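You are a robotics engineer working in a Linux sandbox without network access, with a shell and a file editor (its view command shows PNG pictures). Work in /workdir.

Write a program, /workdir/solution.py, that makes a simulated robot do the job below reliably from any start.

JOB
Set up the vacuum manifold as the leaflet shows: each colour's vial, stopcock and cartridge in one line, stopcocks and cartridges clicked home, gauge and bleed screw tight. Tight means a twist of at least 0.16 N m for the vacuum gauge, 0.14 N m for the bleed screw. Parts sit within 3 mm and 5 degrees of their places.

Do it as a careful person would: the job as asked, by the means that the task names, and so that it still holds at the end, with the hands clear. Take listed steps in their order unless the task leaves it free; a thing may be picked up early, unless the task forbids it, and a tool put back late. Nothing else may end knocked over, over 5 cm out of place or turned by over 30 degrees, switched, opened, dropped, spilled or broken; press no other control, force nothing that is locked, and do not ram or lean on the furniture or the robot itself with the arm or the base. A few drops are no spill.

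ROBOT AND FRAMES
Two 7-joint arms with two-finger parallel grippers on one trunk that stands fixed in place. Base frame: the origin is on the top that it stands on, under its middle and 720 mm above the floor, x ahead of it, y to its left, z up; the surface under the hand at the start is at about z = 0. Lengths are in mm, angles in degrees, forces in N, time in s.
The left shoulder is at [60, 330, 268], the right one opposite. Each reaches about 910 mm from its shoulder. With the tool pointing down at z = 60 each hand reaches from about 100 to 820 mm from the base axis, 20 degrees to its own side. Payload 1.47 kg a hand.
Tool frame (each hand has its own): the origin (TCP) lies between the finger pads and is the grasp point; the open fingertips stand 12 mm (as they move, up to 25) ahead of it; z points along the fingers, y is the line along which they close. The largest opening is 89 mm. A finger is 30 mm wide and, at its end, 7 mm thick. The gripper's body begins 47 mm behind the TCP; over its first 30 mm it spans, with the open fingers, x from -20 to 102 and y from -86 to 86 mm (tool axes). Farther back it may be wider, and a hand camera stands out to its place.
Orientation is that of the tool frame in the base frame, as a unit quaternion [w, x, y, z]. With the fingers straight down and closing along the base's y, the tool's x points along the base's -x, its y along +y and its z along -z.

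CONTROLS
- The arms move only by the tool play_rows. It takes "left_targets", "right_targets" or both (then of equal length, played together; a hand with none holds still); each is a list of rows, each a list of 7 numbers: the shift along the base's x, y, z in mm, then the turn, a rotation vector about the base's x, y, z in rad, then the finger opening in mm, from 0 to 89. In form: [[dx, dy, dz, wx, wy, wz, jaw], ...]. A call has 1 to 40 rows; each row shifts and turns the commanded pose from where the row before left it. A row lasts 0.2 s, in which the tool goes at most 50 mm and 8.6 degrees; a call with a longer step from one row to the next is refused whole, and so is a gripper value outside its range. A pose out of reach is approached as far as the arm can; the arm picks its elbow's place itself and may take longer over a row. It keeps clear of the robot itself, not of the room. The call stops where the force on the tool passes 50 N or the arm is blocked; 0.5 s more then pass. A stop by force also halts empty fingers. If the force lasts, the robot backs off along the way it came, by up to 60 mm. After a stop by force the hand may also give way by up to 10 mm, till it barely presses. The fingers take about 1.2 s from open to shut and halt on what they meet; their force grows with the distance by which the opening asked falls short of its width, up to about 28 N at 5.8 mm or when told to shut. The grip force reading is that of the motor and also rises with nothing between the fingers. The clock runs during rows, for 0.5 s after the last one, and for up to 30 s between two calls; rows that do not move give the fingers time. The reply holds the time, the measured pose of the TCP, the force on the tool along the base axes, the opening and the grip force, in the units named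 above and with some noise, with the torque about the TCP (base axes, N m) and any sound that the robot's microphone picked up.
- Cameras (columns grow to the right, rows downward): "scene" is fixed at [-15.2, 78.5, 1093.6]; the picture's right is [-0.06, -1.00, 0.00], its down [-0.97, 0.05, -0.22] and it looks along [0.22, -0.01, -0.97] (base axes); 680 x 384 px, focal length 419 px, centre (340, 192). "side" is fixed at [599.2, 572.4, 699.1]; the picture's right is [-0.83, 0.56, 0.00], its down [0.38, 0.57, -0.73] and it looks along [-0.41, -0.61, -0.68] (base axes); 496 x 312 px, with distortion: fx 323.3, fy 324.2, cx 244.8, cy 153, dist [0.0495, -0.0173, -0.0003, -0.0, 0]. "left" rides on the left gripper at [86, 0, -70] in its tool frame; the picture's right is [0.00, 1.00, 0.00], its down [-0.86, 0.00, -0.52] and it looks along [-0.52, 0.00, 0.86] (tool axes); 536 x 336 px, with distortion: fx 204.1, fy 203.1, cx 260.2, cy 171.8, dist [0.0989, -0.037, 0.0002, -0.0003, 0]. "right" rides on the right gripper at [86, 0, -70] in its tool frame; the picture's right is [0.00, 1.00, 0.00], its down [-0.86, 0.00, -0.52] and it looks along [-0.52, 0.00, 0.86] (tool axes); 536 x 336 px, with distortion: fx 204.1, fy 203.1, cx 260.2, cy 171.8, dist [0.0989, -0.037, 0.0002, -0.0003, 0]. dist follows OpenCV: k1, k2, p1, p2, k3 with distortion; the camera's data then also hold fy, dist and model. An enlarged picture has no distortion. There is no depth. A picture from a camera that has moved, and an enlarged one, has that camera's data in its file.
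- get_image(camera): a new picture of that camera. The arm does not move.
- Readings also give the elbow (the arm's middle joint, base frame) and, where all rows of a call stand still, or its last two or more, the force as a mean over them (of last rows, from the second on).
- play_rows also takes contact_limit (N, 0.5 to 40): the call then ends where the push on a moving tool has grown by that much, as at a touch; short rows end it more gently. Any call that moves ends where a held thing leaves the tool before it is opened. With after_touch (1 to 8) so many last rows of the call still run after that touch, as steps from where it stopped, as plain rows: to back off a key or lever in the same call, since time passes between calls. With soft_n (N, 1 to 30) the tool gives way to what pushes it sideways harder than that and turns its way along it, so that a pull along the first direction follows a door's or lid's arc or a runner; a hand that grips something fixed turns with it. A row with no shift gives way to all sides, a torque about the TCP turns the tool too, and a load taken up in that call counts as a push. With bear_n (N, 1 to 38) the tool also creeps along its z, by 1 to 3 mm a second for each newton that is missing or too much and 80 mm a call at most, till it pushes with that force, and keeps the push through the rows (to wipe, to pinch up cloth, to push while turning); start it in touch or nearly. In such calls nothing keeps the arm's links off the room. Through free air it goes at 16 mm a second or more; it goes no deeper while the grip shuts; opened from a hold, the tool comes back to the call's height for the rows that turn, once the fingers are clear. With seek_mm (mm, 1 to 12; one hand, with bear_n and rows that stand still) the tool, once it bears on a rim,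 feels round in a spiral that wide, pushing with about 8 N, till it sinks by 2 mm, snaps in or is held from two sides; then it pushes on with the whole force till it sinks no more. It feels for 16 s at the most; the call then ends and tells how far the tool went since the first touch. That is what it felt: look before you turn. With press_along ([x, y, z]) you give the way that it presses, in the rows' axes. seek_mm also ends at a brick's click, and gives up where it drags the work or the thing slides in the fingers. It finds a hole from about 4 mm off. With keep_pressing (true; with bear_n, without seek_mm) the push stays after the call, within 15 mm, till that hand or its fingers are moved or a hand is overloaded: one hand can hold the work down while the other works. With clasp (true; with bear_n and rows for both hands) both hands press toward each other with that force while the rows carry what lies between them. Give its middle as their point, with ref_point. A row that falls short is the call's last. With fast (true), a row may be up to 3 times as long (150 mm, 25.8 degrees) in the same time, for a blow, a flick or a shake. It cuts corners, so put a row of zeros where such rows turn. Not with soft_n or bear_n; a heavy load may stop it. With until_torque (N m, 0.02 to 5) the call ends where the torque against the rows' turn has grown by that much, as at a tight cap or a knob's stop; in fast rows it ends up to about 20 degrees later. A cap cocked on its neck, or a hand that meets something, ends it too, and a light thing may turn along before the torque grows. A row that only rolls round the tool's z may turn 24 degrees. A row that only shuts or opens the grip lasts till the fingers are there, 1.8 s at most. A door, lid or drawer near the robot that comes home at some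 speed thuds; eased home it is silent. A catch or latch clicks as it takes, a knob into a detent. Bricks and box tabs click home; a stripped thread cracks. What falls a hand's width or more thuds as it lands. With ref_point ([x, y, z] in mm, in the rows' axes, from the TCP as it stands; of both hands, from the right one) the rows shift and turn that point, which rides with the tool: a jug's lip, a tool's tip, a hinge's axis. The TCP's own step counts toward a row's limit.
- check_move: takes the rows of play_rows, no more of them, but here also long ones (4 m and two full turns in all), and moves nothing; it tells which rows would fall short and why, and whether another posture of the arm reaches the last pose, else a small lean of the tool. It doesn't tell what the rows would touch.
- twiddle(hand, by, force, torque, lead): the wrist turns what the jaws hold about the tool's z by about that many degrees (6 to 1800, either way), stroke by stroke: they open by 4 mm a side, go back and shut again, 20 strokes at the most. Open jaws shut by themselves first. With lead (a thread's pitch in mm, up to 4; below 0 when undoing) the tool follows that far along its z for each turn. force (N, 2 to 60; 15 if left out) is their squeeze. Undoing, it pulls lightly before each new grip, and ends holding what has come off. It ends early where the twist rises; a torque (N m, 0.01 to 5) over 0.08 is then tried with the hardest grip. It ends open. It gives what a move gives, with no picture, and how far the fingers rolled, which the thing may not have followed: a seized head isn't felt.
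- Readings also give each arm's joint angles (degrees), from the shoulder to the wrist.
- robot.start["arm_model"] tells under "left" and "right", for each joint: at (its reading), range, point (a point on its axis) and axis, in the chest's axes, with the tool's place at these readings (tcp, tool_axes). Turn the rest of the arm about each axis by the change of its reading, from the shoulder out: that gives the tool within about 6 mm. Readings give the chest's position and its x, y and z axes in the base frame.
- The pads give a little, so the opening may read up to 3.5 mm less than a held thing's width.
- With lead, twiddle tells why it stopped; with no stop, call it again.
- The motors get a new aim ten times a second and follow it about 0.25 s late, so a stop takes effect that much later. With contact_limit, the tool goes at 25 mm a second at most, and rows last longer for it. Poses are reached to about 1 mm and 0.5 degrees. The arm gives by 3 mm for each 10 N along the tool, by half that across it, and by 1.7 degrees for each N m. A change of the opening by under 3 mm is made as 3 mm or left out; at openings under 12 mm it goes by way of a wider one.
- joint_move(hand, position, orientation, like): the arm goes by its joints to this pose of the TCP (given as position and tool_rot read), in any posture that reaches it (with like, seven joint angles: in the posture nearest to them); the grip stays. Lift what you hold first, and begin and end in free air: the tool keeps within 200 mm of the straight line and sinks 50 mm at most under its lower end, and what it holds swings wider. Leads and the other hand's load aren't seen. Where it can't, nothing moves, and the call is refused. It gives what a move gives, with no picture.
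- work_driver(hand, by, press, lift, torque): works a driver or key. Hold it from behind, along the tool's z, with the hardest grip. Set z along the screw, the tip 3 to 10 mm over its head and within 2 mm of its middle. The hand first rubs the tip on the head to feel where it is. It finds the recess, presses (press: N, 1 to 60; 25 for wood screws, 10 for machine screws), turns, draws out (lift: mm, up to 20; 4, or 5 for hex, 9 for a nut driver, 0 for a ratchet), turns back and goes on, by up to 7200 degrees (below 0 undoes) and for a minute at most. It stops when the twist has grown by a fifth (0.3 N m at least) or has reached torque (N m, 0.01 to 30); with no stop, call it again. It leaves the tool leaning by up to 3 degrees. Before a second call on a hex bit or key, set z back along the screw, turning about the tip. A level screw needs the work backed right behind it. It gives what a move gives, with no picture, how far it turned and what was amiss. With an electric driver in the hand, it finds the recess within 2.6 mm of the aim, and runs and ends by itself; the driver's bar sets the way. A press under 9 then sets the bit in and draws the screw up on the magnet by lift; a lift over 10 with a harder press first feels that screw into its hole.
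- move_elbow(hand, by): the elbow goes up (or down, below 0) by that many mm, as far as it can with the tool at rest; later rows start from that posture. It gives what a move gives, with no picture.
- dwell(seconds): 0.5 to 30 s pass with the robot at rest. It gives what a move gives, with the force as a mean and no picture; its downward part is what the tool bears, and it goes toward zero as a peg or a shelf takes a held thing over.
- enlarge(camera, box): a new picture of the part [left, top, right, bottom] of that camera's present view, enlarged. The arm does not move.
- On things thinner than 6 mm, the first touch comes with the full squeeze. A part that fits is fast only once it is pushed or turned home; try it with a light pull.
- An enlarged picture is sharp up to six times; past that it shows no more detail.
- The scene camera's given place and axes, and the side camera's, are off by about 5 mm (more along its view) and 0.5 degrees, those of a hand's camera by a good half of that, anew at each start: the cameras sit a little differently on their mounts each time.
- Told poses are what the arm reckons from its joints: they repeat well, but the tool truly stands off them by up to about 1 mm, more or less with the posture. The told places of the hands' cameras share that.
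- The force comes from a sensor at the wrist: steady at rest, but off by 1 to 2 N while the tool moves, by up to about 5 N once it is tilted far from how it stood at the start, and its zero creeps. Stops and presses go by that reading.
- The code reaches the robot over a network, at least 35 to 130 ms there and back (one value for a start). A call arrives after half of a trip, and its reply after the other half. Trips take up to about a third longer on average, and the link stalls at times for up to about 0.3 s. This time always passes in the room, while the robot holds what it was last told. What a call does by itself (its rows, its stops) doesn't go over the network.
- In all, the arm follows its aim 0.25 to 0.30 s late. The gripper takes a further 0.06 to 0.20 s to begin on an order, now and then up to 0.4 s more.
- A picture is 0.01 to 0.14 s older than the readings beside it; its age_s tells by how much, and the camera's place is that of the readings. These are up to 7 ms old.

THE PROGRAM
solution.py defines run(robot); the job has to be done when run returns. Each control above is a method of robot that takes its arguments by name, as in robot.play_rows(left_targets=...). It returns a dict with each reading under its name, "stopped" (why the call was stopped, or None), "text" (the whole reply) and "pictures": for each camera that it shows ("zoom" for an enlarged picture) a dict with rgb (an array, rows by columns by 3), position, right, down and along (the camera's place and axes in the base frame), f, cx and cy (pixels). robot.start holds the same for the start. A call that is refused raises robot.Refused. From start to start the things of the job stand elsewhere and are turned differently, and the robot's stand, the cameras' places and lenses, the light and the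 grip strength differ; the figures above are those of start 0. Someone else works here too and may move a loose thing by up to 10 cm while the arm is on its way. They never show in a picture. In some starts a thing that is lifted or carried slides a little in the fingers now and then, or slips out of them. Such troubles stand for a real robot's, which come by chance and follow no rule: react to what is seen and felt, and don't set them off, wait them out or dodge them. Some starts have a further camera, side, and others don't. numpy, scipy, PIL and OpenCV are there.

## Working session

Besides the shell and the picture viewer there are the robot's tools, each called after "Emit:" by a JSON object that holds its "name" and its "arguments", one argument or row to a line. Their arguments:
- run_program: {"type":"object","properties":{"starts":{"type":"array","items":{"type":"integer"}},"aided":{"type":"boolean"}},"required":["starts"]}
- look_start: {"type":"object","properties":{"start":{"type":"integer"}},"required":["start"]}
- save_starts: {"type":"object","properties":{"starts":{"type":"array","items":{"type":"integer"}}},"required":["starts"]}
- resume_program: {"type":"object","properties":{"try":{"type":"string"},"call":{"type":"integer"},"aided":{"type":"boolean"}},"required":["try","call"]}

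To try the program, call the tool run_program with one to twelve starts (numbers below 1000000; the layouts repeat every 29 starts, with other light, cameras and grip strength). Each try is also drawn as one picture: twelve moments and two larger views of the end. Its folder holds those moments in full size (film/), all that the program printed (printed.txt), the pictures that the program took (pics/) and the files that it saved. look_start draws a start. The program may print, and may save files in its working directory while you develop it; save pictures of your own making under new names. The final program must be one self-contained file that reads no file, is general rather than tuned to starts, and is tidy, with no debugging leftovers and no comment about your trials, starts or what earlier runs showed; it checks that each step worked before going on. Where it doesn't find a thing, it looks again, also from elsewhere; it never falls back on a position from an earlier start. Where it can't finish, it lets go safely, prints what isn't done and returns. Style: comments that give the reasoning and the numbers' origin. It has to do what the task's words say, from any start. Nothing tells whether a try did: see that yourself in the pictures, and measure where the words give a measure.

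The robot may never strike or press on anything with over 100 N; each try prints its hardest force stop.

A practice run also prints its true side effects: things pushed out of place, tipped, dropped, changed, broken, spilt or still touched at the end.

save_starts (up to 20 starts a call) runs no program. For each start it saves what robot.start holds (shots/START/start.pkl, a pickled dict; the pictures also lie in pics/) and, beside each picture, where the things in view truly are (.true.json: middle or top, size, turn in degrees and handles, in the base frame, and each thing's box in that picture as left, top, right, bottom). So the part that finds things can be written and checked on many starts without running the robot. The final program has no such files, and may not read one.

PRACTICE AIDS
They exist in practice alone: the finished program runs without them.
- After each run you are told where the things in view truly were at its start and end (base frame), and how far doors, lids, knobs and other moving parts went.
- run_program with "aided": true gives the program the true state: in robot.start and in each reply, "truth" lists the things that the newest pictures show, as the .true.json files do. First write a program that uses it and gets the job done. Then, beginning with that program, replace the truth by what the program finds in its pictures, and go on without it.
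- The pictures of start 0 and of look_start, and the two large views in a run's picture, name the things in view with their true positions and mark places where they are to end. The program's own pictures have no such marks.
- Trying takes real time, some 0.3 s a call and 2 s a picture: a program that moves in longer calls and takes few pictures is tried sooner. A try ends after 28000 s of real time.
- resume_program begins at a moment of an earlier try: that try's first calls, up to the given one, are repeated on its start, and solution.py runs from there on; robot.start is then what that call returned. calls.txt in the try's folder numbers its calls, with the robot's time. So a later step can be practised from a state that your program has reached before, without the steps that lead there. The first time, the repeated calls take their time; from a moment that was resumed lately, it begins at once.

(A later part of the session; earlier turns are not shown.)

View /workdir/runs/026_start140/film.png

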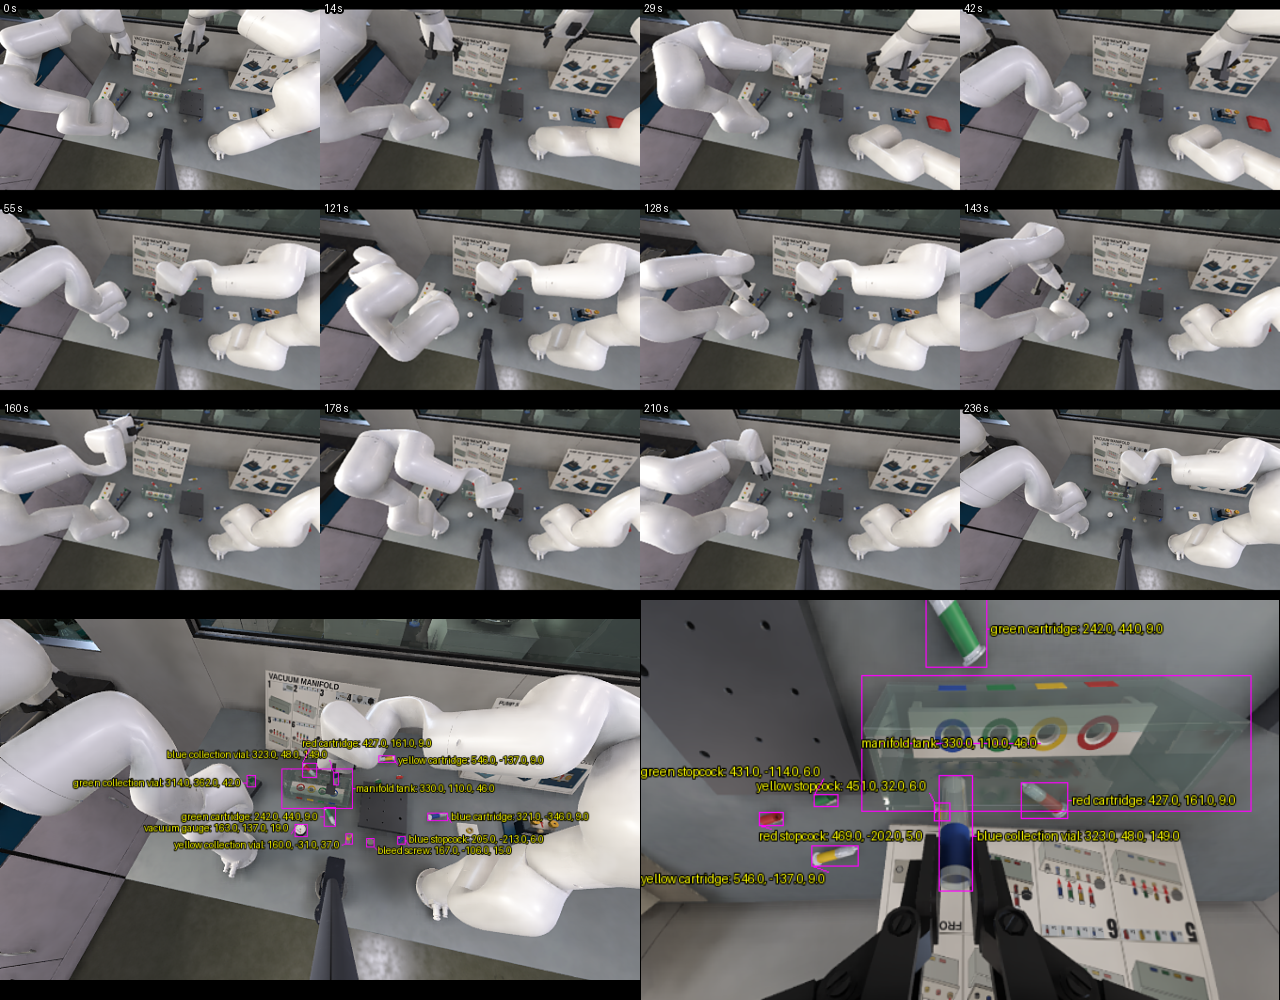

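```bash
cd /workdir && wc -l dev/src/*.py && cat dev/src/01_base.py dev/src/04_robot.py
```

```text
   112 dev/src/01_base.py
   239 dev/src/02_shapes.py
   203 dev/src/03_vision.py
   476 dev/src/04_robot.py
   553 dev/src/05_scout.py
   282 dev/src/06_plan.py
   373 dev/src/07_job.py
   105 dev/src/09_dev.py
  2343 total
"""Set up the vacuum manifold in the leaflet's order: vials, lid, gauge and bleed screw,
stopcocks, cartridges.

Each thing is a small model of boxes and cylinders. The same models are fitted to the edges in
the hand cameras' pictures and keep the hands clear of the room. A part that stands is taken from
above and set in at once; one that lies is taken across its side and passed to the other hand,
which holds it from its top. Lengths are in mm, angles in degrees, forces in N.
"""
import contextlib
import copy
import heapq
import itertools
from types import SimpleNamespace

import cv2
import numpy as np
from scipy.spatial.transform import Rotation

X, Y, Z = np.eye(3)


class Setback(Exception):
    """A step did not work out; the part is looked for and tried anew."""
    blame = 1       # how far it counts against the way the part is held


class NoWay(Setback):
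    """An arm can't get to where it should."""
    blame = 0.5


class Moved(Setback):
    """The manifold isn't where the plan had it."""
    blame = 0


# ---------------------------------------------------------------------------------------------
# Poses, as 4 x 4 matrices, and a search
# ---------------------------------------------------------------------------------------------

def norm(v):
    return np.linalg.norm(v, axis=-1)


def unit(v):
    v = np.asarray(v, float)
    return v / np.maximum(norm(v), 1e-9)[..., None]


def turn(axis, degrees):
    return Rotation.from_rotvec(unit(axis) * np.radians(degrees)).as_matrix()


def angle(a, b):
    return np.degrees(np.arccos(np.clip(np.sum(unit(a) * unit(b), -1), -1, 1)))


def frame(origin=(0, 0, 0), axes=np.eye(3)):
    pose = np.eye(4)
    pose[:3, :3], pose[:3, 3] = axes, origin
    return pose


def inverse(pose):
    return frame(-pose[:3, :3].T @ pose[:3, 3], pose[:3, :3].T)


def place(pose, points):
    return np.asarray(points, float) @ pose[:3, :3].T + pose[:3, 3]


def shifted(pose, step):
    return frame(pose[:3, 3] + step, pose[:3, :3])


def axes_along(z, x=(0.8, 0.6, 0.01)):
    """Axes with this z and with their x as near to the given one as can be."""
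    y = unit(np.cross(z, x))
    return np.stack([np.cross(y, unit(z)), y, unit(z)], 1)


def pointing_down(yaw, lean=0):
    """Tool axes. At yaw 0 the camera is on the robot's side; a lean lifts the camera's side."""
    return turn(Z, yaw) @ np.diag([-1.0, 1, -1]) @ turn(Y, lean)


def levelled(pose, height):
    """The pose stood upright at this height, with its heading kept."""
    return frame([*pose[:2, 3], height], axes_along(Z, pose[:3, 0]))



def cheapest(options, patience=150000):
    """The best of many options, of which only the promising ones are worked out; or None.

    Each option is a generator that yields its costs one by one, the quickly known first; a cost
    below 0 counts as none. It ends by returning its plan, a list of finer options, or nothing if
    it proves impossible.
    """
    order = itertools.count()
    queue = [(0, next(order), option) for option in options]
    while queue and next(order) < patience:
        cost, rank, option = heapq.heappop(queue)
        try:
            heapq.heappush(queue, (cost + max(next(option), 0), rank, option))
        except StopIteration as end:
            if isinstance(end.value, SimpleNamespace):
                end.value.cost = cost
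                return end.value
            for finer in end.value or ():
                heapq.heappush(queue, (cost, next(order), finer))
    return None

# ---------------------------------------------------------------------------------------------
# The robot: hands, arms and cameras
# ---------------------------------------------------------------------------------------------

CAMERA_PLACE = np.array([86.3, 0, -70.3])       # in the tool's frame
HAND_SHAPES = {}


def finger_reach(opening):
    """How far the fingertips stand ahead of the TCP; each finger swings on a 55 mm link."""
    return np.sqrt(55 ** 2 - (max(opening - 18, 0) / 2) ** 2) - 29.5


def hand_shape(opening):
    """The hand at this opening in the tool's frame, and points on its surface."""
    opening = round(opening)
    if opening not in HAND_SHAPES:
        pad, tip, knuckle = opening / 2, finger_reach(opening), 56 + 0.34 * opening
        fingers = [Solid((-width, width), sorted((side * inner, side * outer)), (tip - far, tip - near))
                   for side in (-1, 1) for width, inner, outer, near, far in (
                       (15, pad, pad + 7, 0, 16), (16, pad, pad + 13, 16, 34),
                       (16, pad, pad + 18, 34, 70), (8, pad + 18, pad + 31, 42, 58),
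                       (8, pad + 18, knuckle, 58, 95))]
        body = [Solid((-23, 23), (-53, 53), (-80, -47)), Solid((-33, 33), (-54, 54), (-150, -80)),
                Solid((-53, -33), (-20, 20), (-140, -78)),                  # the cable's socket
                Solid((70, 112), (-24, 24), (-104, -50), clear=True),       # the camera
                Solid((33, 70), (-10, 10), (-135, -95), clear=True)]        # and its bracket
        points = np.concatenate([s.surface(7.6) for s in fingers] + [s.surface(16) for s in body])
        HAND_SHAPES[opening] = Shape(*fingers, *body), points
    return HAND_SHAPES[opening]


class Room:
    """What is known to stand on the bench."""

    def __init__(self):
        # The trunk is a foot, a plate and a mast that leans back by 16 degrees.
        self.things = [
            Thing("trunk", Shape(cylinder(46, (0, 90)), Solid((-115, 73), (-33, 33), (84, 110))), frame()),
            Thing("mast", Shape(Solid((-18, 18), (-28, 28), (0, 950))), frame((0, 0, 105), turn(Y, -16)))]

    def distance(self, points, skip=(), within=40):
        """Each point's distance from the nearest thing, cut off at within."""
        nearest = np.full(points.shape[:-1], float(within))
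        for thing in self.things:
            if thing.pose is not None and thing not in skip:
                near = norm(points - thing.middle) < thing.shape.radius + within
                if near.any():
                    nearest[near] = np.minimum(nearest[near], thing.distance(points[near]))
        return nearest


class Camera:
    def __init__(self, arm, lens):
        self.arm, self.lens = arm, lens
        self.size = np.array(lens["rgb"].shape[1::-1])
        self.correction = np.eye(4)     # from its told place to its true one
        self.gains = None

    def balance(self, rgb):
        """Gains that take the colour cast out; the first view is mostly of the blue-grey bench."""
        if self.gains is None:
            bench = np.median(rgb, (0, 1))
            self.gains = np.float32(bench.mean() / bench * (0.94, 1, 1.04))
        return self.gains

    def enlarge(self, middle, zoom):
        size = self.size / zoom
        corner = np.clip(middle - size / 2, 0, self.size - size)
        box = [int(v) for v in (*corner, *(corner + size))]
        reply = self.arm.robot.enlarge(camera=self.arm.name, box=box)
        keep_truth(reply)  # DEV
        return reply["pictures"]["zoom"]

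    def panorama(self):
        """All that lies above the fingers in the picture, at about 1 mm a pixel from 500 mm."""
        return View([self.enlarge(self.size * (u, v), 2.5)
                     for v in (0.2, 0.53) for u in (0.2, 0.5, 0.8)], self)

    def look(self, point, span):
        """A view that is span mm high where the point is."""
        lens, tool = self.lens, self.arm.pose
        mount = frame(CAMERA_PLACE, turn(Y, -31.2) @ turn(Z, 90))
        p = place(inverse(tool @ mount), point)
        flat = p[:2] / max(p[2], 1)
        spread = min(flat @ flat, 2)
        k1, k2 = lens["dist"][:2] if "dist" in lens else (0, 0)
        middle = lens["f"] * flat * (1 + k1 * spread + k2 * spread ** 2) + (lens["cx"], lens["cy"])
        zoom = np.clip(self.size[1] * p[2] / (lens["f"] * span), 1.05, 6)
        return View([self.enlarge(middle, zoom)], self)


def spin(radians, axis):
    return Rotation.from_rotvec(np.multiply.outer(radians, axis)).as_matrix()


class Arm:
    # The links as arm_model gives them, each in the frame of the joint before it, mm.
    UPPER, FORE, HAND = np.array([[52.5, 0, 293], [-77.5, 0, 342.5], [-76, 0, 246.8]])
    FLIP = np.diag([-1.0, -1, 1])
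    # Balls that cover the arm: four from the shoulder to the elbow, four down the forearm, the
    # wrist, and two behind the hand.
    RADII = np.array([72, 62, 62, 72, 55, 50, 48, 48, 56, 46, 44])
    ENDS, END_RADII = np.array([(0, 0, -95), CAMERA_PLACE]), (55, 35)      # the gripper's body and the camera
    HIGH = 100          # joint moves keep the hand this high, over anything small and unnoticed
    SHORT = 0.8         # rad: over so short a way, rows and joint moves take the links about alike

    def __init__(self, robot, name, room, readings):
        self.robot, self.name, self.room, self.readings = robot, name, room, readings
        model = robot.start["arm_model"][name]
        self.shoulder = np.array(robot.start["chest position"]) + model["point"][0]
        self.side = np.sign(self.shoulder[1])
        self.resting_place = self.shoulder * (1, 1, 0) + (170, self.side * 380, 400)     # out of all views
        self.limits = np.radians(model["range"])
        # Folded farther than this, the elbow or the wrist would meet the arm itself; and with the
        # upper arm leaning farther back, joint_move tends to pick quite another posture.
        self.limits[1, 0], self.limits[3, 1], self.limits[5, 1] = np.radians([-62, 171, 142])
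        # The left arm counts its four rolling joints the other way round.
        self.signs = np.array([-self.side, 1] * 3 + [-self.side])
        # The column and its cable socket, with the few mm that the controller keeps from them.
        self.base = Thing("base", Shape(cylinder(66, (0, 24)), cylinder(71, (24, 330)),
                                        Solid((-105, 0), (-40, 40), (0, 85))),
                          frame(self.shoulder * (1, 1, 0)))
        room.things.append(self.base)
        self.camera = Camera(self, robot.start["pictures"][name])
        self.opening = min(self.gap, 89)
        self.other = None
        self.load = self.grip = None        # the part in the hand, and its pose in the tool's frame

    # -- readings

    def read(self, key):
        return np.array(self.readings[f"{self.name}_{key}"], float)

    @property
    def pose(self):
        return frame(self.read("position"), Rotation.from_quat(np.roll(self.read("tool_rot"), -1)).as_matrix())

    @property
    def joints(self):
        return np.radians(self.read("joint angles")) * self.signs

    @property
    def gap(self):
        return float(self.read("finger_gap"))

    def call(self, control, **arguments):
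        try:
            reply = getattr(self.robot, control)(**arguments)
        except self.robot.Refused as refusal:
            raise NoWay(f"{control} was refused: {refusal}") from None
        self.readings.update(reply)
        trace(self, control, arguments, reply)  # DEV
        return reply

    # -- kinematics

    def forward(self, q):
        """The tool's pose and the balls' middles, for one posture or many."""
        upper = spin(q[..., 0], Z) @ spin(q[..., 1], Y) @ spin(q[..., 2], Z)
        fore = upper @ spin(q[..., 3], Y)
        hand = fore @ spin(q[..., 4], Z) @ spin(q[..., 5], Y)
        elbow = self.shoulder + upper @ self.UPPER
        wrist = elbow + fore @ self.FORE
        tool = np.tile(np.eye(4), q.shape[:-1] + (1, 1))
        tool[..., :3, :3], tool[..., :3, 3] = hand @ spin(q[..., 6], Z) @ self.FLIP, wrist + hand @ self.HAND
        balls = ([self.shoulder + upper[..., 2] * k for k in (0, 100, 200)] + [elbow]
                 + [wrist - fore[..., 2] * k for k in (300, 225, 150, 75, 0)]
                 + [tool[..., :3, 3] - hand[..., 2] * k for k in (250, 185)])
        return tool, np.stack(balls, -2)

    def solutions(self, tool):
        """All postures for a pose: with the last joint given, the other six follow in closed form."""
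        q7 = np.radians(np.arange(-168, 169, 2.0))
        hand = tool[:3, :3] @ self.FLIP @ spin(-q7, Z)
        span, pivot = tool[:3, 3] - hand @ self.HAND - self.shoulder, hand[:, :, 1]
        a, b = norm(self.UPPER), norm(self.FORE)
        found = []
        with np.errstate(invalid="ignore", divide="ignore"):
            # The elbow's angle follows from the wrist's distance. The forearm then has to lie
            # square to the sixth joint's axis, which leaves two ways.
            q4 = (np.arccos(np.clip((norm(span) ** 2 - a * a - b * b) / (2 * a * b), -1, 1))
                  + np.arctan2(*self.UPPER[::2]) - np.arctan2(*self.FORE[::2]))
            inner = spin(-q4, Y) @ self.UPPER + self.FORE
            flat = span - (span * pivot).sum(1)[:, None] * pivot
            cosine = np.where(norm(span) < a + b - 8, inner[:, 2] / norm(flat), np.nan)[:, None]
            for way, over in itertools.product((1, -1), repeat=2):
                z = cosine * unit(flat) + way * np.sqrt(1 - cosine ** 2) * np.cross(pivot, unit(flat))
                x = (span - inner[:, 2:] * z) / inner[:, :1]
                fore = np.stack([x, np.cross(z, x), z], -1)
                u, w = fore @ spin(-q4, Y), fore.transpose(0, 2, 1) @ hand
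                found.append(np.stack([
                    np.arctan2(over * u[:, 1, 2], over * u[:, 0, 2]), over * np.arccos(u[:, 2, 2]),
                    np.arctan2(over * u[:, 2, 1], -over * u[:, 2, 0]), q4,
                    np.arctan2(-w[:, 0, 1], w[:, 1, 1]), np.arctan2(-w[:, 2, 0], w[:, 2, 2]), q7], 1))
        q = np.concatenate(found)
        return q[(self.slack(q) > np.radians(5)).all(1)]

    def slack(self, q):
        return np.minimum(q - self.limits[:, 0], self.limits[:, 1] - q)

    def link_clearance(self, q, beside=None):
        """For each posture, how far the links stay from the room, from the arm's own upper part
        and from the other arm, if that one's posture is given."""
        tool, balls = self.forward(q)
        room = self.room.distance(balls, (self.base, self.load), 100) - self.RADII
        column = self.base.distance(balls[:, 6:]) - self.RADII[6:]
        ends = tool[:, None, :3, 3] + self.ENDS @ tool[:, :3, :3].transpose(0, 2, 1)
        lower, radii = np.concatenate([balls[:, 7:], ends], 1), np.r_[self.RADII[7:], self.END_RADII]
        own = norm(lower[:, :, None] - balls[:, None, :3]) - radii[:, None] - self.RADII[:3]
        # The controller refuses to bring the hand within a further 60 mm of the other arm's column.
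        gaps = [room.min(1), column.min(1), own.min((1, 2)), (balls[..., 2] - self.RADII).min(1) - 20,
                (self.other.base.distance(lower) - radii).min(1) - 60]
        if beside is not None:
            tool, others = self.other.forward(beside)
            others, radii = np.r_[others, place(tool, self.ENDS)], np.r_[self.RADII, self.END_RADII]
            gaps.append((norm(balls[:, :, None] - others) - self.RADII[:, None] - radii).min((1, 2)) - 15)
        return np.min(gaps, 0)

    def posture(self, tool, like=None, beside=None):
        """The best clear posture for a pose, or None. Like another, or else the least contorted."""
        q = self.solutions(tool)
        if len(q):
            if like is None:
                cost = self.strain(q) + 0.15 * np.abs(q - self.joints).max(1)
            else:
                cost = norm(q - like)
            q = q[np.argsort(cost)][:150]
            q = q[self.link_clearance(q, beside) > 0]
        return q[0] if len(q) else None

    def strain(self, q):
        """Low with the elbow up, the forearm unrolled and every joint well within its range."""
        tight, sideways = np.maximum(0.45 - self.slack(q), 0), np.sin(q[..., 1]) * np.sin(q[..., 2])
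        return 0.6 * q[..., 2] ** 2 + 2 * sideways ** 2 + 0.3 * q[..., 4] ** 2 + 4 * (tight ** 2).sum(-1)

    def postures(self, tools, beside=None):
        """Postures along a short way through these poses, each near the one before; or None."""
        chain = [self.posture(tools[0], None, beside)]
        for tool in tools[1:]:
            if chain[-1] is not None:
                q = self.posture(tool, chain[-1], beside)
                chain.append(q if q is not None and np.abs(q - chain[-1]).max() < 0.9 else None)
        return None if chain[-1] is None else chain

    def outline(self):
        """Points on the hand and on what it holds, in the tool's frame."""
        points = hand_shape(self.gap)[1]
        return np.r_[points, place(self.grip, self.load.shape.surface(12))] if self.load else points

    def bodies(self):
        """The hand and what it holds, where they are now."""
        hand = Thing("hand", hand_shape(self.gap)[0], self.pose)
        return [hand, Thing("load", self.load.shape, hand.pose @ self.grip)] if self.load else [hand]

    def clearance_from(self, points):
        """How far these points stay from this arm as it stands, with its hand and load."""
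        gaps = [(norm(points[:, None] - self.forward(self.joints)[1]) - self.RADII).min()]
        if norm(points - self.read("position")).min() < 220:
            gaps += [body.distance(points).min() for body in self.bodies()]
        return min(gaps)

    # -- moves by the joints

    def sweep(self, q, outline, berth):
        """For each posture in turn: the clearance of the whole arm, and the hand's lowest point."""
        links = self.link_clearance(q, self.other.joints) + 15
        for tool, gap in zip(self.forward(q)[0], links):
            points = place(tool, outline)
            yield min(gap, self.room.distance(points, within=25).min(),
                      self.other.clearance_from(points[::3]) - berth), points[:, 2].min()

    def stations(self, q, rolls, count):
        """Postures to go by, near this one: raised, drawn in, tucked in high up, and chance ones."""
        tool, chance = self.forward(q)[0], np.random.default_rng(0)
        outward = (tool[:3, 3] - self.shoulder) * (1, 1, 0)
        steps = [rise * Z + draw * (unit(outward) * 380 - outward) for rise in (60, 140, 260) for draw in (0, 0.6)]
        steps += list(chance.uniform((-90, -90, 30), (90, 90, 200), (count // 3, 3)))
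        found = [self.posture(shifted(tool, step), q) for step in steps]
        found += [np.array([np.arctan2(outward[1], outward[0]), -0.6, 0, 2.15, 0, 1.59, roll]) for roll in rolls]
        found += list(q + chance.normal(0, 0.35, (count, 7)))
        # High up, or with the tool pointing up, joint_move is apt to refuse.
        return [v for v in found if v is not None and self.slack(v).min() > 0.05
                and (self.forward(v)[0][2, 2:] < (0.1, 500)).all()]

    def route(self, goal, berth, declined, margin, count):
        """Postures that lead to the goal on straight lines in joint space, or None."""
        start, outline = self.joints, self.outline()
        gaps, lows = zip(*self.sweep(np.array([start, goal]), outline, berth))
        if gaps[1] < 3:
            return None

        def clear(a, b):
            if np.abs(b - a).max() > self.SHORT and any(norm(b - q) < 0.3 for q in declined):
                return False
            count = int(norm(np.diff(self.forward(np.linspace(a, b, 6))[0][:, :3, 3], axis=0)).sum() / 18
                        + np.abs(b - a).max() / 0.15) + 3
            q = np.linspace(a, b, count)
            q = q[np.argsort(np.abs(np.arange(count) - count / 2) % 4, kind="stable")]
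            # An end that lies close to something lowers the demands, but only in its own vicinity.
            away = np.stack([norm(q - start), norm(q - goal)], 1)
            need_gap = np.minimum((np.array(gaps) - 1 + 20 * away).min(1), margin)
            need_low = np.minimum((np.array(lows) - 3 + 60 * away).min(1), self.HIGH)
            return all(gap >= g and low >= h for (gap, low), g, h in
                       zip(self.sweep(q, outline, berth), need_gap, need_low))

        if clear(start, goal):
            return [goal]
        stations = [goal] + [q for end in (start, goal)
                             for q in self.stations(end, (start[6], goal[6]), count) if clear(q, q)]
        waiting = set(range(len(stations)))

        def leg(way, k):
            yield norm(stations[k] - way[-1]) + norm(goal - stations[k]) - norm(goal - way[-1]) + 0.3 * (k > 0)
            if k not in waiting or not clear(way[-1], stations[k]):
                return None
            waiting.remove(k)
            way = way + [stations[k]]
            return [leg(way, j) for j in waiting] if k else SimpleNamespace(way=way[1:])

        plan = cheapest(leg([start], k) for k in range(1, len(stations)))
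        return plan and plan.way

    def travel(self, goal):
        """Go to a posture. The other arm makes way where it comes near and holds nothing."""
        if not (self.other.load or self.other.parked):
            try:
                return self.take_route(goal, 60)
            except NoWay:
                self.other.park()
        self.take_route(goal)

    def take_route(self, goal, berth=10):
        """Follow a route, and work out another where the controller doesn't keep to it."""
        declined, target = [], self.forward(goal)[0]
        for _ in range(5):
            # A roomy way if there is one, or else a closer search for one that will just do.
            route = self.route(goal, berth, declined, 14, 12) or berth < 60 and self.route(goal, berth, declined, 7, 30)
            if not route:
                break
            declined += [next((q for q in route if not self.swing(q)), goal)]
            if norm(place(inverse(target) @ self.pose, 100 * np.eye(3)) - 100 * np.eye(3)).max() < 10:
                return
        raise NoWay(f"the {self.name} arm has no clear way")

    def swing(self, goal):
        """A joint move, in halves where it would stray more than joint_move allows; says whether
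        the arm ended in about this posture."""
        start = self.joints
        way = self.forward(np.linspace(start, goal, 9))[0]
        tips, span = way[:, :3, 3], np.abs(goal - start).max()
        if (norm(tips - np.linspace(tips[0], tips[-1], 9)).max() > 150
                or tips[:, 2].min() < tips[[0, -1], 2].min() - 35):
            return self.swing((start + goal) / 2) and self.swing(goal)
        if span < 0.005:
            return True
        try:
            reply = self.call("joint_move", hand=self.name, position=tips[-1].tolist(),
                              orientation=np.roll(Rotation.from_matrix(way[-1, :3, :3]).as_quat(), 1).tolist(),
                              like=(np.degrees(goal) * self.signs).tolist())
            if reply["stopped"]:
                raise Setback(f"the {self.name} arm was stopped on its way: {reply['stopped']}")
        except NoWay:
            # Joint moves keep farther from the robot than rows do. Rows leave the elbow to the
            # controller, so they serve only for a short way.
            note('REFUSED', self.name, np.degrees(start).round(), np.degrees(goal).round(), tips[-1], way[-1, :3, 2], 'other', np.degrees(self.other.joints).round())  # DEV
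            if span > self.SHORT or not self.reaches(*way[1:]):
                return False
            self.glide(*way[1:], step=45)
        return np.abs(self.joints - goal).max() < 0.45

    @property
    def parked(self):
        return norm(self.pose[:3, 3] - self.resting_place) < 20

    def park(self):
        """Swing out to the arm's own side, if there is a way."""
        options = [self.posture(frame(self.resting_place, pointing_down(yaw))) for yaw in range(0, 360, 45)]
        options = sorted((q for q in options if q is not None), key=lambda q: np.abs(q - self.joints).max() + self.strain(q))
        for q in options[:3]:
            with contextlib.suppress(NoWay):
                if not self.parked:
                    self.take_route(q)

    # -- moves along lines

    def rows(self, *goals, step=25, swivel=7):
        """Rows that lead through these poses, none longer than step or turning more than swivel."""
        rows = []
        for start, goal in zip((self.pose,) + goals, goals):
            shift = goal[:3, 3] - start[:3, 3]
            twist = Rotation.from_matrix(goal[:3, :3] @ start[:3, :3].T).as_rotvec()
            count = int(max(norm(shift) / step, np.degrees(norm(twist)) / swivel)) + 1
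            rows += [[*(shift / count).tolist(), *(twist / count).tolist(), float(self.opening)]] * count
        return rows

    def play(self, rows, **options):
        return self.call("play_rows", **{f"{self.name}_targets": rows}, **options)

    def reaches(self, *goals):
        """Whether the controller can take the tool through these poses on straight lines."""
        rows = self.rows(*goals, step=200, swivel=60)
        return "short" not in self.call("check_move", **{f"{self.name}_targets": rows})["text"]

    def glide(self, *goals, step=25):
        rows = self.rows(*goals, step=step)
        for k in range(0, len(rows), 40):
            reply = self.play(rows[k:k + 40])
            if reply["stopped"]:
                raise Setback(f"the {self.name} hand was stopped: {reply['stopped']}")

    def approach(self, plan):
        """Come down a plan's way as far as its last pose but one, with the other arm well clear."""
        points = np.r_[self.forward(plan.posture)[1], place(plan.way[0], self.outline()[::5])]
        if not self.other.load and self.other.clearance_from(points) < 120:
            self.other.park()
        self.travel(plan.posture)
        if not self.reaches(*plan.way[1::-1]):
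            raise NoWay(f"the {self.name} arm can't reach all the way")
        self.glide(plan.way[1])

    def withdraw(self):
        """Leave a tight place, upward or back along the tool, whichever leaves more room."""
        outline, way = self.outline(), [self.pose]

        def gap(tool):
            return self.room.distance(place(tool, outline)).min()

        while len(way) < 14 and (gap(way[-1]) < 14 or place(way[-1], outline)[:, 2].min() < 50):
            steps = [shifted(way[-1], 14 * unit(Z - k * way[0][:3, 2])) for k in (0, 1, 1000)]
            gaps = [min(gap(step), 8) - 0.3 * k for k, step in enumerate(steps)]
            way.append(steps[np.argmax(gaps)])
        if way[1:]:
            self.glide(*way[1:])

    def feel(self, goal, limit=4):
        """Go gently till something is touched; gives how far from the goal the tool stopped.

        A stop takes 0.25 s to act, so the last 10 mm, where a touch is likely, are taken slowly.
        """
        step = goal[:3, 3] - self.pose[:3, 3]
        last = unit(step) * min(norm(step), 10)
        rows = self.rows(shifted(goal, -last), step=max(4, norm(step) / 30))
        self.play(rows + [[*(last / 6).tolist(), 0, 0, 0, float(self.opening)]] * 6, contact_limit=limit)
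        return norm(goal[:3, 3] - self.pose[:3, 3])

    def nudge(self, step):
        self.play([[*np.asarray(step, float).tolist(), 0, 0, 0, float(self.opening)]])

    def press(self, force, unloaded, **options):
        """Creep straight down till the hand bears this force; gives what the replies said.

        The hand gives way to a side force of a third of that, so a chamfer can guide the part in.
        """
        text = ""
        for _ in range(4):
            reply = self.play([[0, 0, 0, 0, 0, 0, float(self.opening)]] * 10, bear_n=force,
                              press_along=[0, 0, -1], **(options or dict(soft_n=max(force / 3, 2))))
            text += reply["text"]
            if (self.read("ft_force") - unloaded)[2] > 0.7 * force or reply["stopped"]:
                break
        return text

    def ease(self, unloaded):
        """Take a push off again, or the hand would spring forward on letting go."""
        for _ in range(3):
            force = self.read("ft_force") - unloaded
            if force[2] < 2.5:
                break
            self.nudge((force - Z) * (0.1, 0.1, 0.25))      # a little under the arm's give, in mm per N

    def set_fingers(self, opening):
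        self.opening = min(opening, 89)
        self.play([[0, 0, 0, 0, 0, 0, float(self.opening)]])
```

```bash
cd /workdir && cat dev/src/06_plan.py
```

```text
# ---------------------------------------------------------------------------------------------
# Choosing grips and poses
# ---------------------------------------------------------------------------------------------

TORQUES = {"gauge": 0.22, "bleed": 0.20}    # N m: those asked for, and 0.06 for the sensor's error
ROOMY = 7                                   # how far each open finger stands off the part
LIFT = 28                                   # takes a part out of the deepest hole, the vials' 20 mm
PITCHES = (0, 6, -6, 12, -12, 20, -20, 30, -30, 42, -42, 55, -55)   # at 55 the hand nears the bench


def hold(part, axes, tips):
    """What the fingers get with these axes and their tips' middle here, both in the part's frame.

    Gives the grip, the width, how long the line of contact is, and how far the pads' nearest and
    farthest edges lie from the part's top; None if they miss or would meet something wider first.
    Pads that close askew to the axis only have to cover the part's middle.
    """
    skin, askew = (part.skin - tips) @ axes, abs(axes[2, 1]) > 0.05
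    heights = np.arange(0, part.length + 0.1, 0.5)
    line = (part.stem + heights[:, None] * Z - tips) @ axes
    inside = np.min([16 - np.abs(line[:, 0]), -line[:, 2], 32 + line[:, 2]], 0)     # of the pad's edges
    for start, end, width in [(part.spot - 1, part.spot + 1, 80)] if askew else part.grips:
        under = (np.abs(skin[:, :2]) < (15.5, width / 2 + 12)).all(1) & (skin[:, 2] < 0.5)
        stretch = (start <= heights) & (heights <= end)
        met = heights[stretch & (inside > 2)]
        if len(met) > 4 and under.any() and np.ptp(skin[under, 1]) < width + 1.5:
            low, high = skin[under, 1].min(), skin[under, 1].max()
            tool = frame(tips + axes @ (0, (low + high) / 2, -finger_reach(high - low)), axes)
            cover = min(2 * inside[stretch].min(), 16 - np.abs(line[stretch, 0]).max())
            return SimpleNamespace(
                grip=inverse(tool), width=high - low, contact=cover if askew else np.ptp(met),
                depth=part.length - heights[inside > 2][0] + 2, bare=part.length - part.skin[under, 2].max())
    return None


def top_hold(part, roll, depth):
    return hold(part, pointing_down(roll), part.stem + (part.length - depth) * Z)


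class Planner:
    """Works out how to pick a part up, pass it over, set it in or lay it aside."""

    def __init__(self, scout):
        self.scout, self.room, self.arms = scout, scout.room, scout.arms
        self.failures = []      # part, arm and tool pose of each attempt that went wrong
        self.known = {}         # slow answers, which hold till something is moved

    def once(self, key, work):
            self.known[key] = work()

    def postures(self, arm, way):
        """The postures down a way that leads out; ways within about 12 mm share them."""
        key = tuple(np.round(np.r_[way[0][:3, :2].ravel() * 20, way[0][:3, 3] / 12, way[-1][2, 3] / 12]))
        return self.once((arm, key), lambda: arm.postures(way[::-1]))

    def clearance(self, tool, points, part):
        return self.room.distance(place(tool, points), (part,), 20).min()

    def way_out(self, tool, points, part, step):
        """Poses from the tool's out to free air, by this step and then up; and their clearance."""
        way = [tool, shifted(tool, step)]
        gaps = [self.clearance(shifted(tool, step * k), points, part)
                for k in np.linspace(0, 1, int(norm(step) / 14) + 2)]
        for rise in range(18, 150, 18):
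            if gaps[-1] > 14 or min(gaps) < 0 or (rise > 75 and gaps[-1] > 8):
                break
            way.append(shifted(way[1], rise * Z))
            gaps.append(self.clearance(way[-1], points, part))
        return way[:2] + way[-1:], min(gaps)

    def distrust(self, part, arm, tool):
        """A cost for trying again what has gone wrong before."""
        return sum(1.5 for p, a, t in self.failures if p is part and a is arm
                   and norm(t[:3, 3] - tool[:3, 3]) < 40 and angle(t[:3, :3].T, tool[:3, :3].T).max() < 20)

    @staticmethod
    def slant_limit(part):
        """A screw is turned about the tool's axis. Other parts may be held somewhat aslant."""
        return 5 if part.kind in TORQUES else 31

    def seating(self, arm, part, grip, width):
        """How the arm sets the part in with this grip, or None."""
        # A stopcock's lever has to face the hand's camera, or it could not be aimed.
        if angle(grip[:3, 2], -Z) > self.slant_limit(part) or (part.kind == "stopcock" and grip[0, 0] < 0.6):
            return None
        rise = max(part.seat + part.mouth, 92) - part.seat + 20       # over its hole and the tank's rim
        # Round parts get their turn from the hand: count it from the line along which that closes.
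        start = np.degrees(np.arctan2(grip[1, 0], grip[1, 1])) if len(part.spins) > 1 else 0

        def option(spin, margin):
            yield 0.2 * (ROOMY - margin)
            tool = self.scout.seat(part, spin) @ inverse(grip)
            # Best with the fingers closing along the tank or across it, as they then have most room.
            yield abs((self.scout.tank.pose[:3, :3].T @ tool[:3, 1])[:2].prod()) + self.distrust(part, arm, tool)
            way, gap = self.way_out(tool, hand_shape(width + 2 * margin)[1], part, rise * Z)
            if gap < 1.2:
                return None
            yield 0.4 * (6 - gap)
            q = self.postures(arm, way)
            if q is None:
                return None
            yield arm.strain(q[-1]) - 0.3
            return SimpleNamespace(spin=spin, way=way, posture=q[0], margin=max(margin, 1.8))

        # Beside the gauge the fingers have just the room to come off the part.
        return cheapest(option(start + spin, margin) for spin in part.spins for margin in (ROOMY, 0))

    def meeting(self, giver, part, grip, width):
        """Where and how the other hand takes the part over by its top, or None."""
        taker, (giver_shape, giver_points) = giver.other, hand_shape(width + 2 * ROOMY)

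        def option(roll, depth):
            yield 0.15 * (part.head - depth)
            held = self.once((part, roll, depth), lambda: top_hold(part, roll, depth))
            relative, (shape, points) = grip @ inverse(held.grip), hand_shape(held.width + 2 * ROOMY)
            # The cameras see the part best, and are least in the way, from opposite sides.
            yield 0.4 * (1 - relative[2, 0])
            if min(giver_shape.distance(place(relative, points)).min(),
                   shape.distance(place(inverse(relative), giver_points)).min()) < 1.8:
                return None
            seating = self.once((taker, part, depth), lambda: self.seating(taker, part, held.grip, held.width))
            if seating is None:
                return None
            yield 0.5 * (seating.cost - 0.5)
            return list(self.venues(giver, part, grip, giver_points, held, relative))

        rolls = [180] if part.kind == "stopcock" else range(0, 360, 30)
        return cheapest((option(roll, depth) for roll in rolls for depth in range(part.head, 5, -2)), 25000)

    def venues(self, giver, part, grip, points, held, relative):
        """Options for the two hands to meet: in a V, each from its own side, low over the bench."""
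        taker, taking = giver.other, hand_shape(held.width + 2 * ROOMY)[1]
        # The V in the giver's frame: z is its middle, and x leads from the giver to the taker.
        vee = frame(place(grip, part.shape.middle), axes_along(-Z - relative[:3, 2] + 1e-3 * X, Z - relative[:3, 2]))

        def by_spot(spot):
            # What slips out should fall on the bench, and not far.
            over_tank = self.scout.tank.distance(np.array([*spot[:2], 50])) < 50
            yield abs(spot[0] - 330) / 200 + abs(spot[1]) / 400 + (spot[2] - 170) / 200 + 0.6 * over_tank
            return [by_turns(spot, *turns) for turns in itertools.product((0, 30, -30), (0, 30, -30), (0, 20, -20))
                    if np.count_nonzero(turns) < 3]

        def by_turns(spot, lean, yaw, tip):
            yield (abs(lean) + abs(yaw) + 1.5 * abs(tip)) / 60
            tool = frame(spot, turn(Z, yaw - 90 * giver.side) @ turn(X, lean) @ turn(Y, tip)) @ inverse(vee)
            goal = tool @ relative
            before, after = goal @ frame(-110 * Z), tool @ frame(-80 * Z)
            for pose, hand in ((tool, points), (goal, taking), (before, taking), (after, points)):
                if self.clearance(pose, hand[::3], part) < 20 or place(pose, hand)[:, 2].min() < 60:
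                    return None
            yield self.distrust(part, giver, tool)
            ours = self.postures(giver, [after, tool])
            theirs = ours and taker.postures([before, goal], ours[0])
            if not theirs:
                return None
            yield 0.6 * (giver.strain(ours[0]) + taker.strain(theirs[1]) - 1.6)
            yield (20 - min(giver.link_clearance(np.array(ours)).min(), taker.link_clearance(np.array(theirs)).min())) / 10
            return SimpleNamespace(held=held, postures=(ours[0], theirs[0]), tool=tool)

        return map(by_spot, itertools.product((330, 400, 260), range(-200, 201, 100), (170, 240, 320)))

    def picking(self, part, aside=False):
        """The best way to pick the part up where it lies, with what has to follow; or None."""
        pose, axis = part.pose, part.pose[:3, 2]
        standing, floor = abs(axis[2]) > 0.95, max(place(pose, part.skin)[:, 2].min(), 0)
        plain = top_hold(part, 180, part.head)
        setters = [] if aside else [arm for arm in self.arms if part.kind == "lid"
                                    or self.seating(arm, part, plain.grip, plain.width)]

        def by_direction(key, closing):
            if abs(closing[2]) > 0.44:      # beyond 26 degrees the lower finger can't get round the part
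                return None
            ahead = turn(closing, key[1]) @ unit(closing * closing[2] - Z)
            yield (angle(ahead, -Z) / 28) ** 2 + 3 * abs(closing[2])
            axes, slant = np.stack([np.cross(closing, ahead), closing, ahead], 1), angle(ahead, -axis)
            along = abs(closing @ axis)
            # A part that is held askew may twist in the fingers, the more so the less square it is.
            uses = [("lay aside", 8 + 4 * along * np.sqrt(1.001 - along ** 2), self.arms)]
            if along < 0.05 and slant < self.slant_limit(part):
                uses.append(("set in", slant / 20, setters))
            if along < 0.05 and slant > 60:
                uses.append(("pass", 1.5, [arm.other for arm in setters]))
            return [by_use(key, axes, margin, *use) for use in uses if use[2] for margin in (ROOMY, 3.5)]

        def by_use(key, axes, margin, use, cost, arms):
            yield cost + 0.2 * (ROOMY - margin)
            # The pads' middle is tried along the axis or, where they close askew, across the part.
            if abs(axes[:, 1] @ axis) < 0.05:
                width, span = part.grips[-1][2], part.length / 2 + 14
                anchors = place(pose, part.stem + (part.length / 2 + np.arange(-1, 1, 0.05)[:, None] * span) * Z)
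            else:
                width = part.length
                anchors = place(pose, part.spot * Z) + np.arange(-14, 15, 2)[:, None] * unit(np.cross(axes[:, 1], Z))
            # The pads reach up to 10 mm past the axis, and stay 1.2 mm over what the part rests on.
            sag = 15 * abs(axes[2, 0]) + (width / 2 + margin + 7) * abs(axes[2, 1])
            past = np.minimum((anchors[:, 2:] - floor - 1.2 - sag) / -axes[2, 2], 10)
            return [by_place((*key, k), axes, margin, use, arms, tips)
                    for k, tips in enumerate(anchors + past * axes[:, 2])]

        def by_place(key, axes, margin, use, arms, tips):
            held = hold(part, pose[:3, :3].T @ axes, place(inverse(pose), tips))
            if held is None or (use == "pass" and held.bare < 8):
                return None
            yield 0.15 * (10 - held.contact)
            if use == "set in" or standing and axis[2] > 0:
                yield 0.1 * abs(held.depth - part.head)
            else:       # near its middle, and with room over its top for the other hand
                yield 0.02 * abs(part.length - held.bare - held.depth)
                yield 0.3 * (part.head + 2.5 - held.bare) * (use == "pass")
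            tool, opening = pose @ inverse(held.grip), min(held.width + 2 * margin, 88)
            hand, points = hand_shape(opening)
            if self.clearance(tool, points, part) < 0.8 or hand.distance(place(held.grip, part.skin[::3])).min() < 1:
                return None
            way, gap = self.way_out(tool, points, part, -65 * axes[:, 2])
            gap = min(gap, self.clearance(shifted(tool, LIFT * Z * standing), points, part))
            if gap < 0.8:
                return None
            yield 0.4 * (6 - gap) + 1.0 * (gap < 2)
            sight = np.linspace(part.middle, place(way[1], CAMERA_PLACE), 20)[2:]
            yield 0.6 * (self.room.distance(sight, (part,)).min() < 3)
            plan = dict(use=use, grip=held.grip, width=held.width, opening=opening, way=way)
            return [by_arm(key, SimpleNamespace(arm=arm, **plan)) for arm in arms]

        def by_arm(key, plan):
            arm = plan.arm
            yield self.distrust(part, arm, plan.way[0]) + (arm.side * pose[1, 3] < 0) * min(abs(pose[1, 3]) / 500, 0.2)
            q = self.postures(arm, plan.way)
            if q is None:
                return None
            plan.posture = q[0]
            yield arm.strain(q[-1]) - 0.5
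            if plan.use != "lay aside":
                work = self.seating if plan.use == "set in" else self.meeting
                alike = key[1:] if standing and len(part.spins) > 1 else key     # round parts have no heading
                sequel = self.once((arm, part, plan.use, alike), lambda: work(arm, part, plan.grip, plan.width))
                if sequel is None:
                    return None
                yield 0.5 * (sequel.cost - 2)
            return plan

        if standing:
            rolls = {"lid": (90, 270), "stopcock": range(0, 360, 90)}.get(part.kind, range(0, 360, 15))
            closings = [turn(axis, roll) @ pose[:3, 0] for roll in rolls]
        else:
            # Across the axis. Where a wall leaves no room for that: end to end or, if stubby, any way.
            across = unit(np.cross(axis, Z))
            closings = [turn(axis, roll) @ across for roll in range(0, 360, 9)] + [axis, -axis]
            closings += [turn(Z, yaw) @ across for yaw in range(0, 360, 15) if yaw % 90 and part.length < 40]
        return cheapest(by_direction((k, pitch), closing) for k, closing in enumerate(closings) for pitch in PITCHES)

    def staging(self, arm):
        """Where the arm can lay its load down: on a clear patch that both hands reach. Or None."""
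        part, points = arm.load, hand_shape(min(arm.gap + 2 * ROOMY, 89))[1]
        skin = place(arm.grip, part.skin[::3])
        # Lean the tool so that the part comes as near to a rest as it can.
        lean = min(range(-55, 56), key=lambda k: abs(k) / 20 + min(
            abs(angle(pointing_down(0, k) @ arm.grip[:3, 2], Z) - angle(axes[:, 2], Z))
            for axes, height in part.rests if height >= 0))

        def by_spot(spot):
            yield norm(spot - (320, 0, 0)) / 250 + (110 - self.room.distance(spot[None], (part,), 110)[0]) / 25
            return [by_yaw(spot, yaw) for yaw in range(0, 360, 45)]

        def by_yaw(spot, yaw):
            axes = pointing_down(yaw, lean)
            lowest = min((skin @ axes[2]).min(), (points @ axes[2]).min() - 1)
            tool = frame((spot - axes @ skin.mean(0)) * (1, 1, 0) - lowest * Z, axes)
            way, gap = self.way_out(tool, np.r_[points, skin], part, 60 * Z)
            if gap < 6:
                return None
            yield 0.1 * (20 - gap) + self.distrust(part, arm, tool)
            q = self.postures(arm, way)
            if q is None:
                return None
            yield arm.strain(q[-1]) - 0.5 + 0.1 * np.abs(q[0] - arm.joints).max()
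            return SimpleNamespace(way=way, posture=q[0], spare=place(tool, points)[:, 2].min() - 1)

        spots = np.array(list(itertools.product(range(160, 521, 30), range(-300, 301, 30), [8])), float)
        return cheapest(map(by_spot, spots))
```

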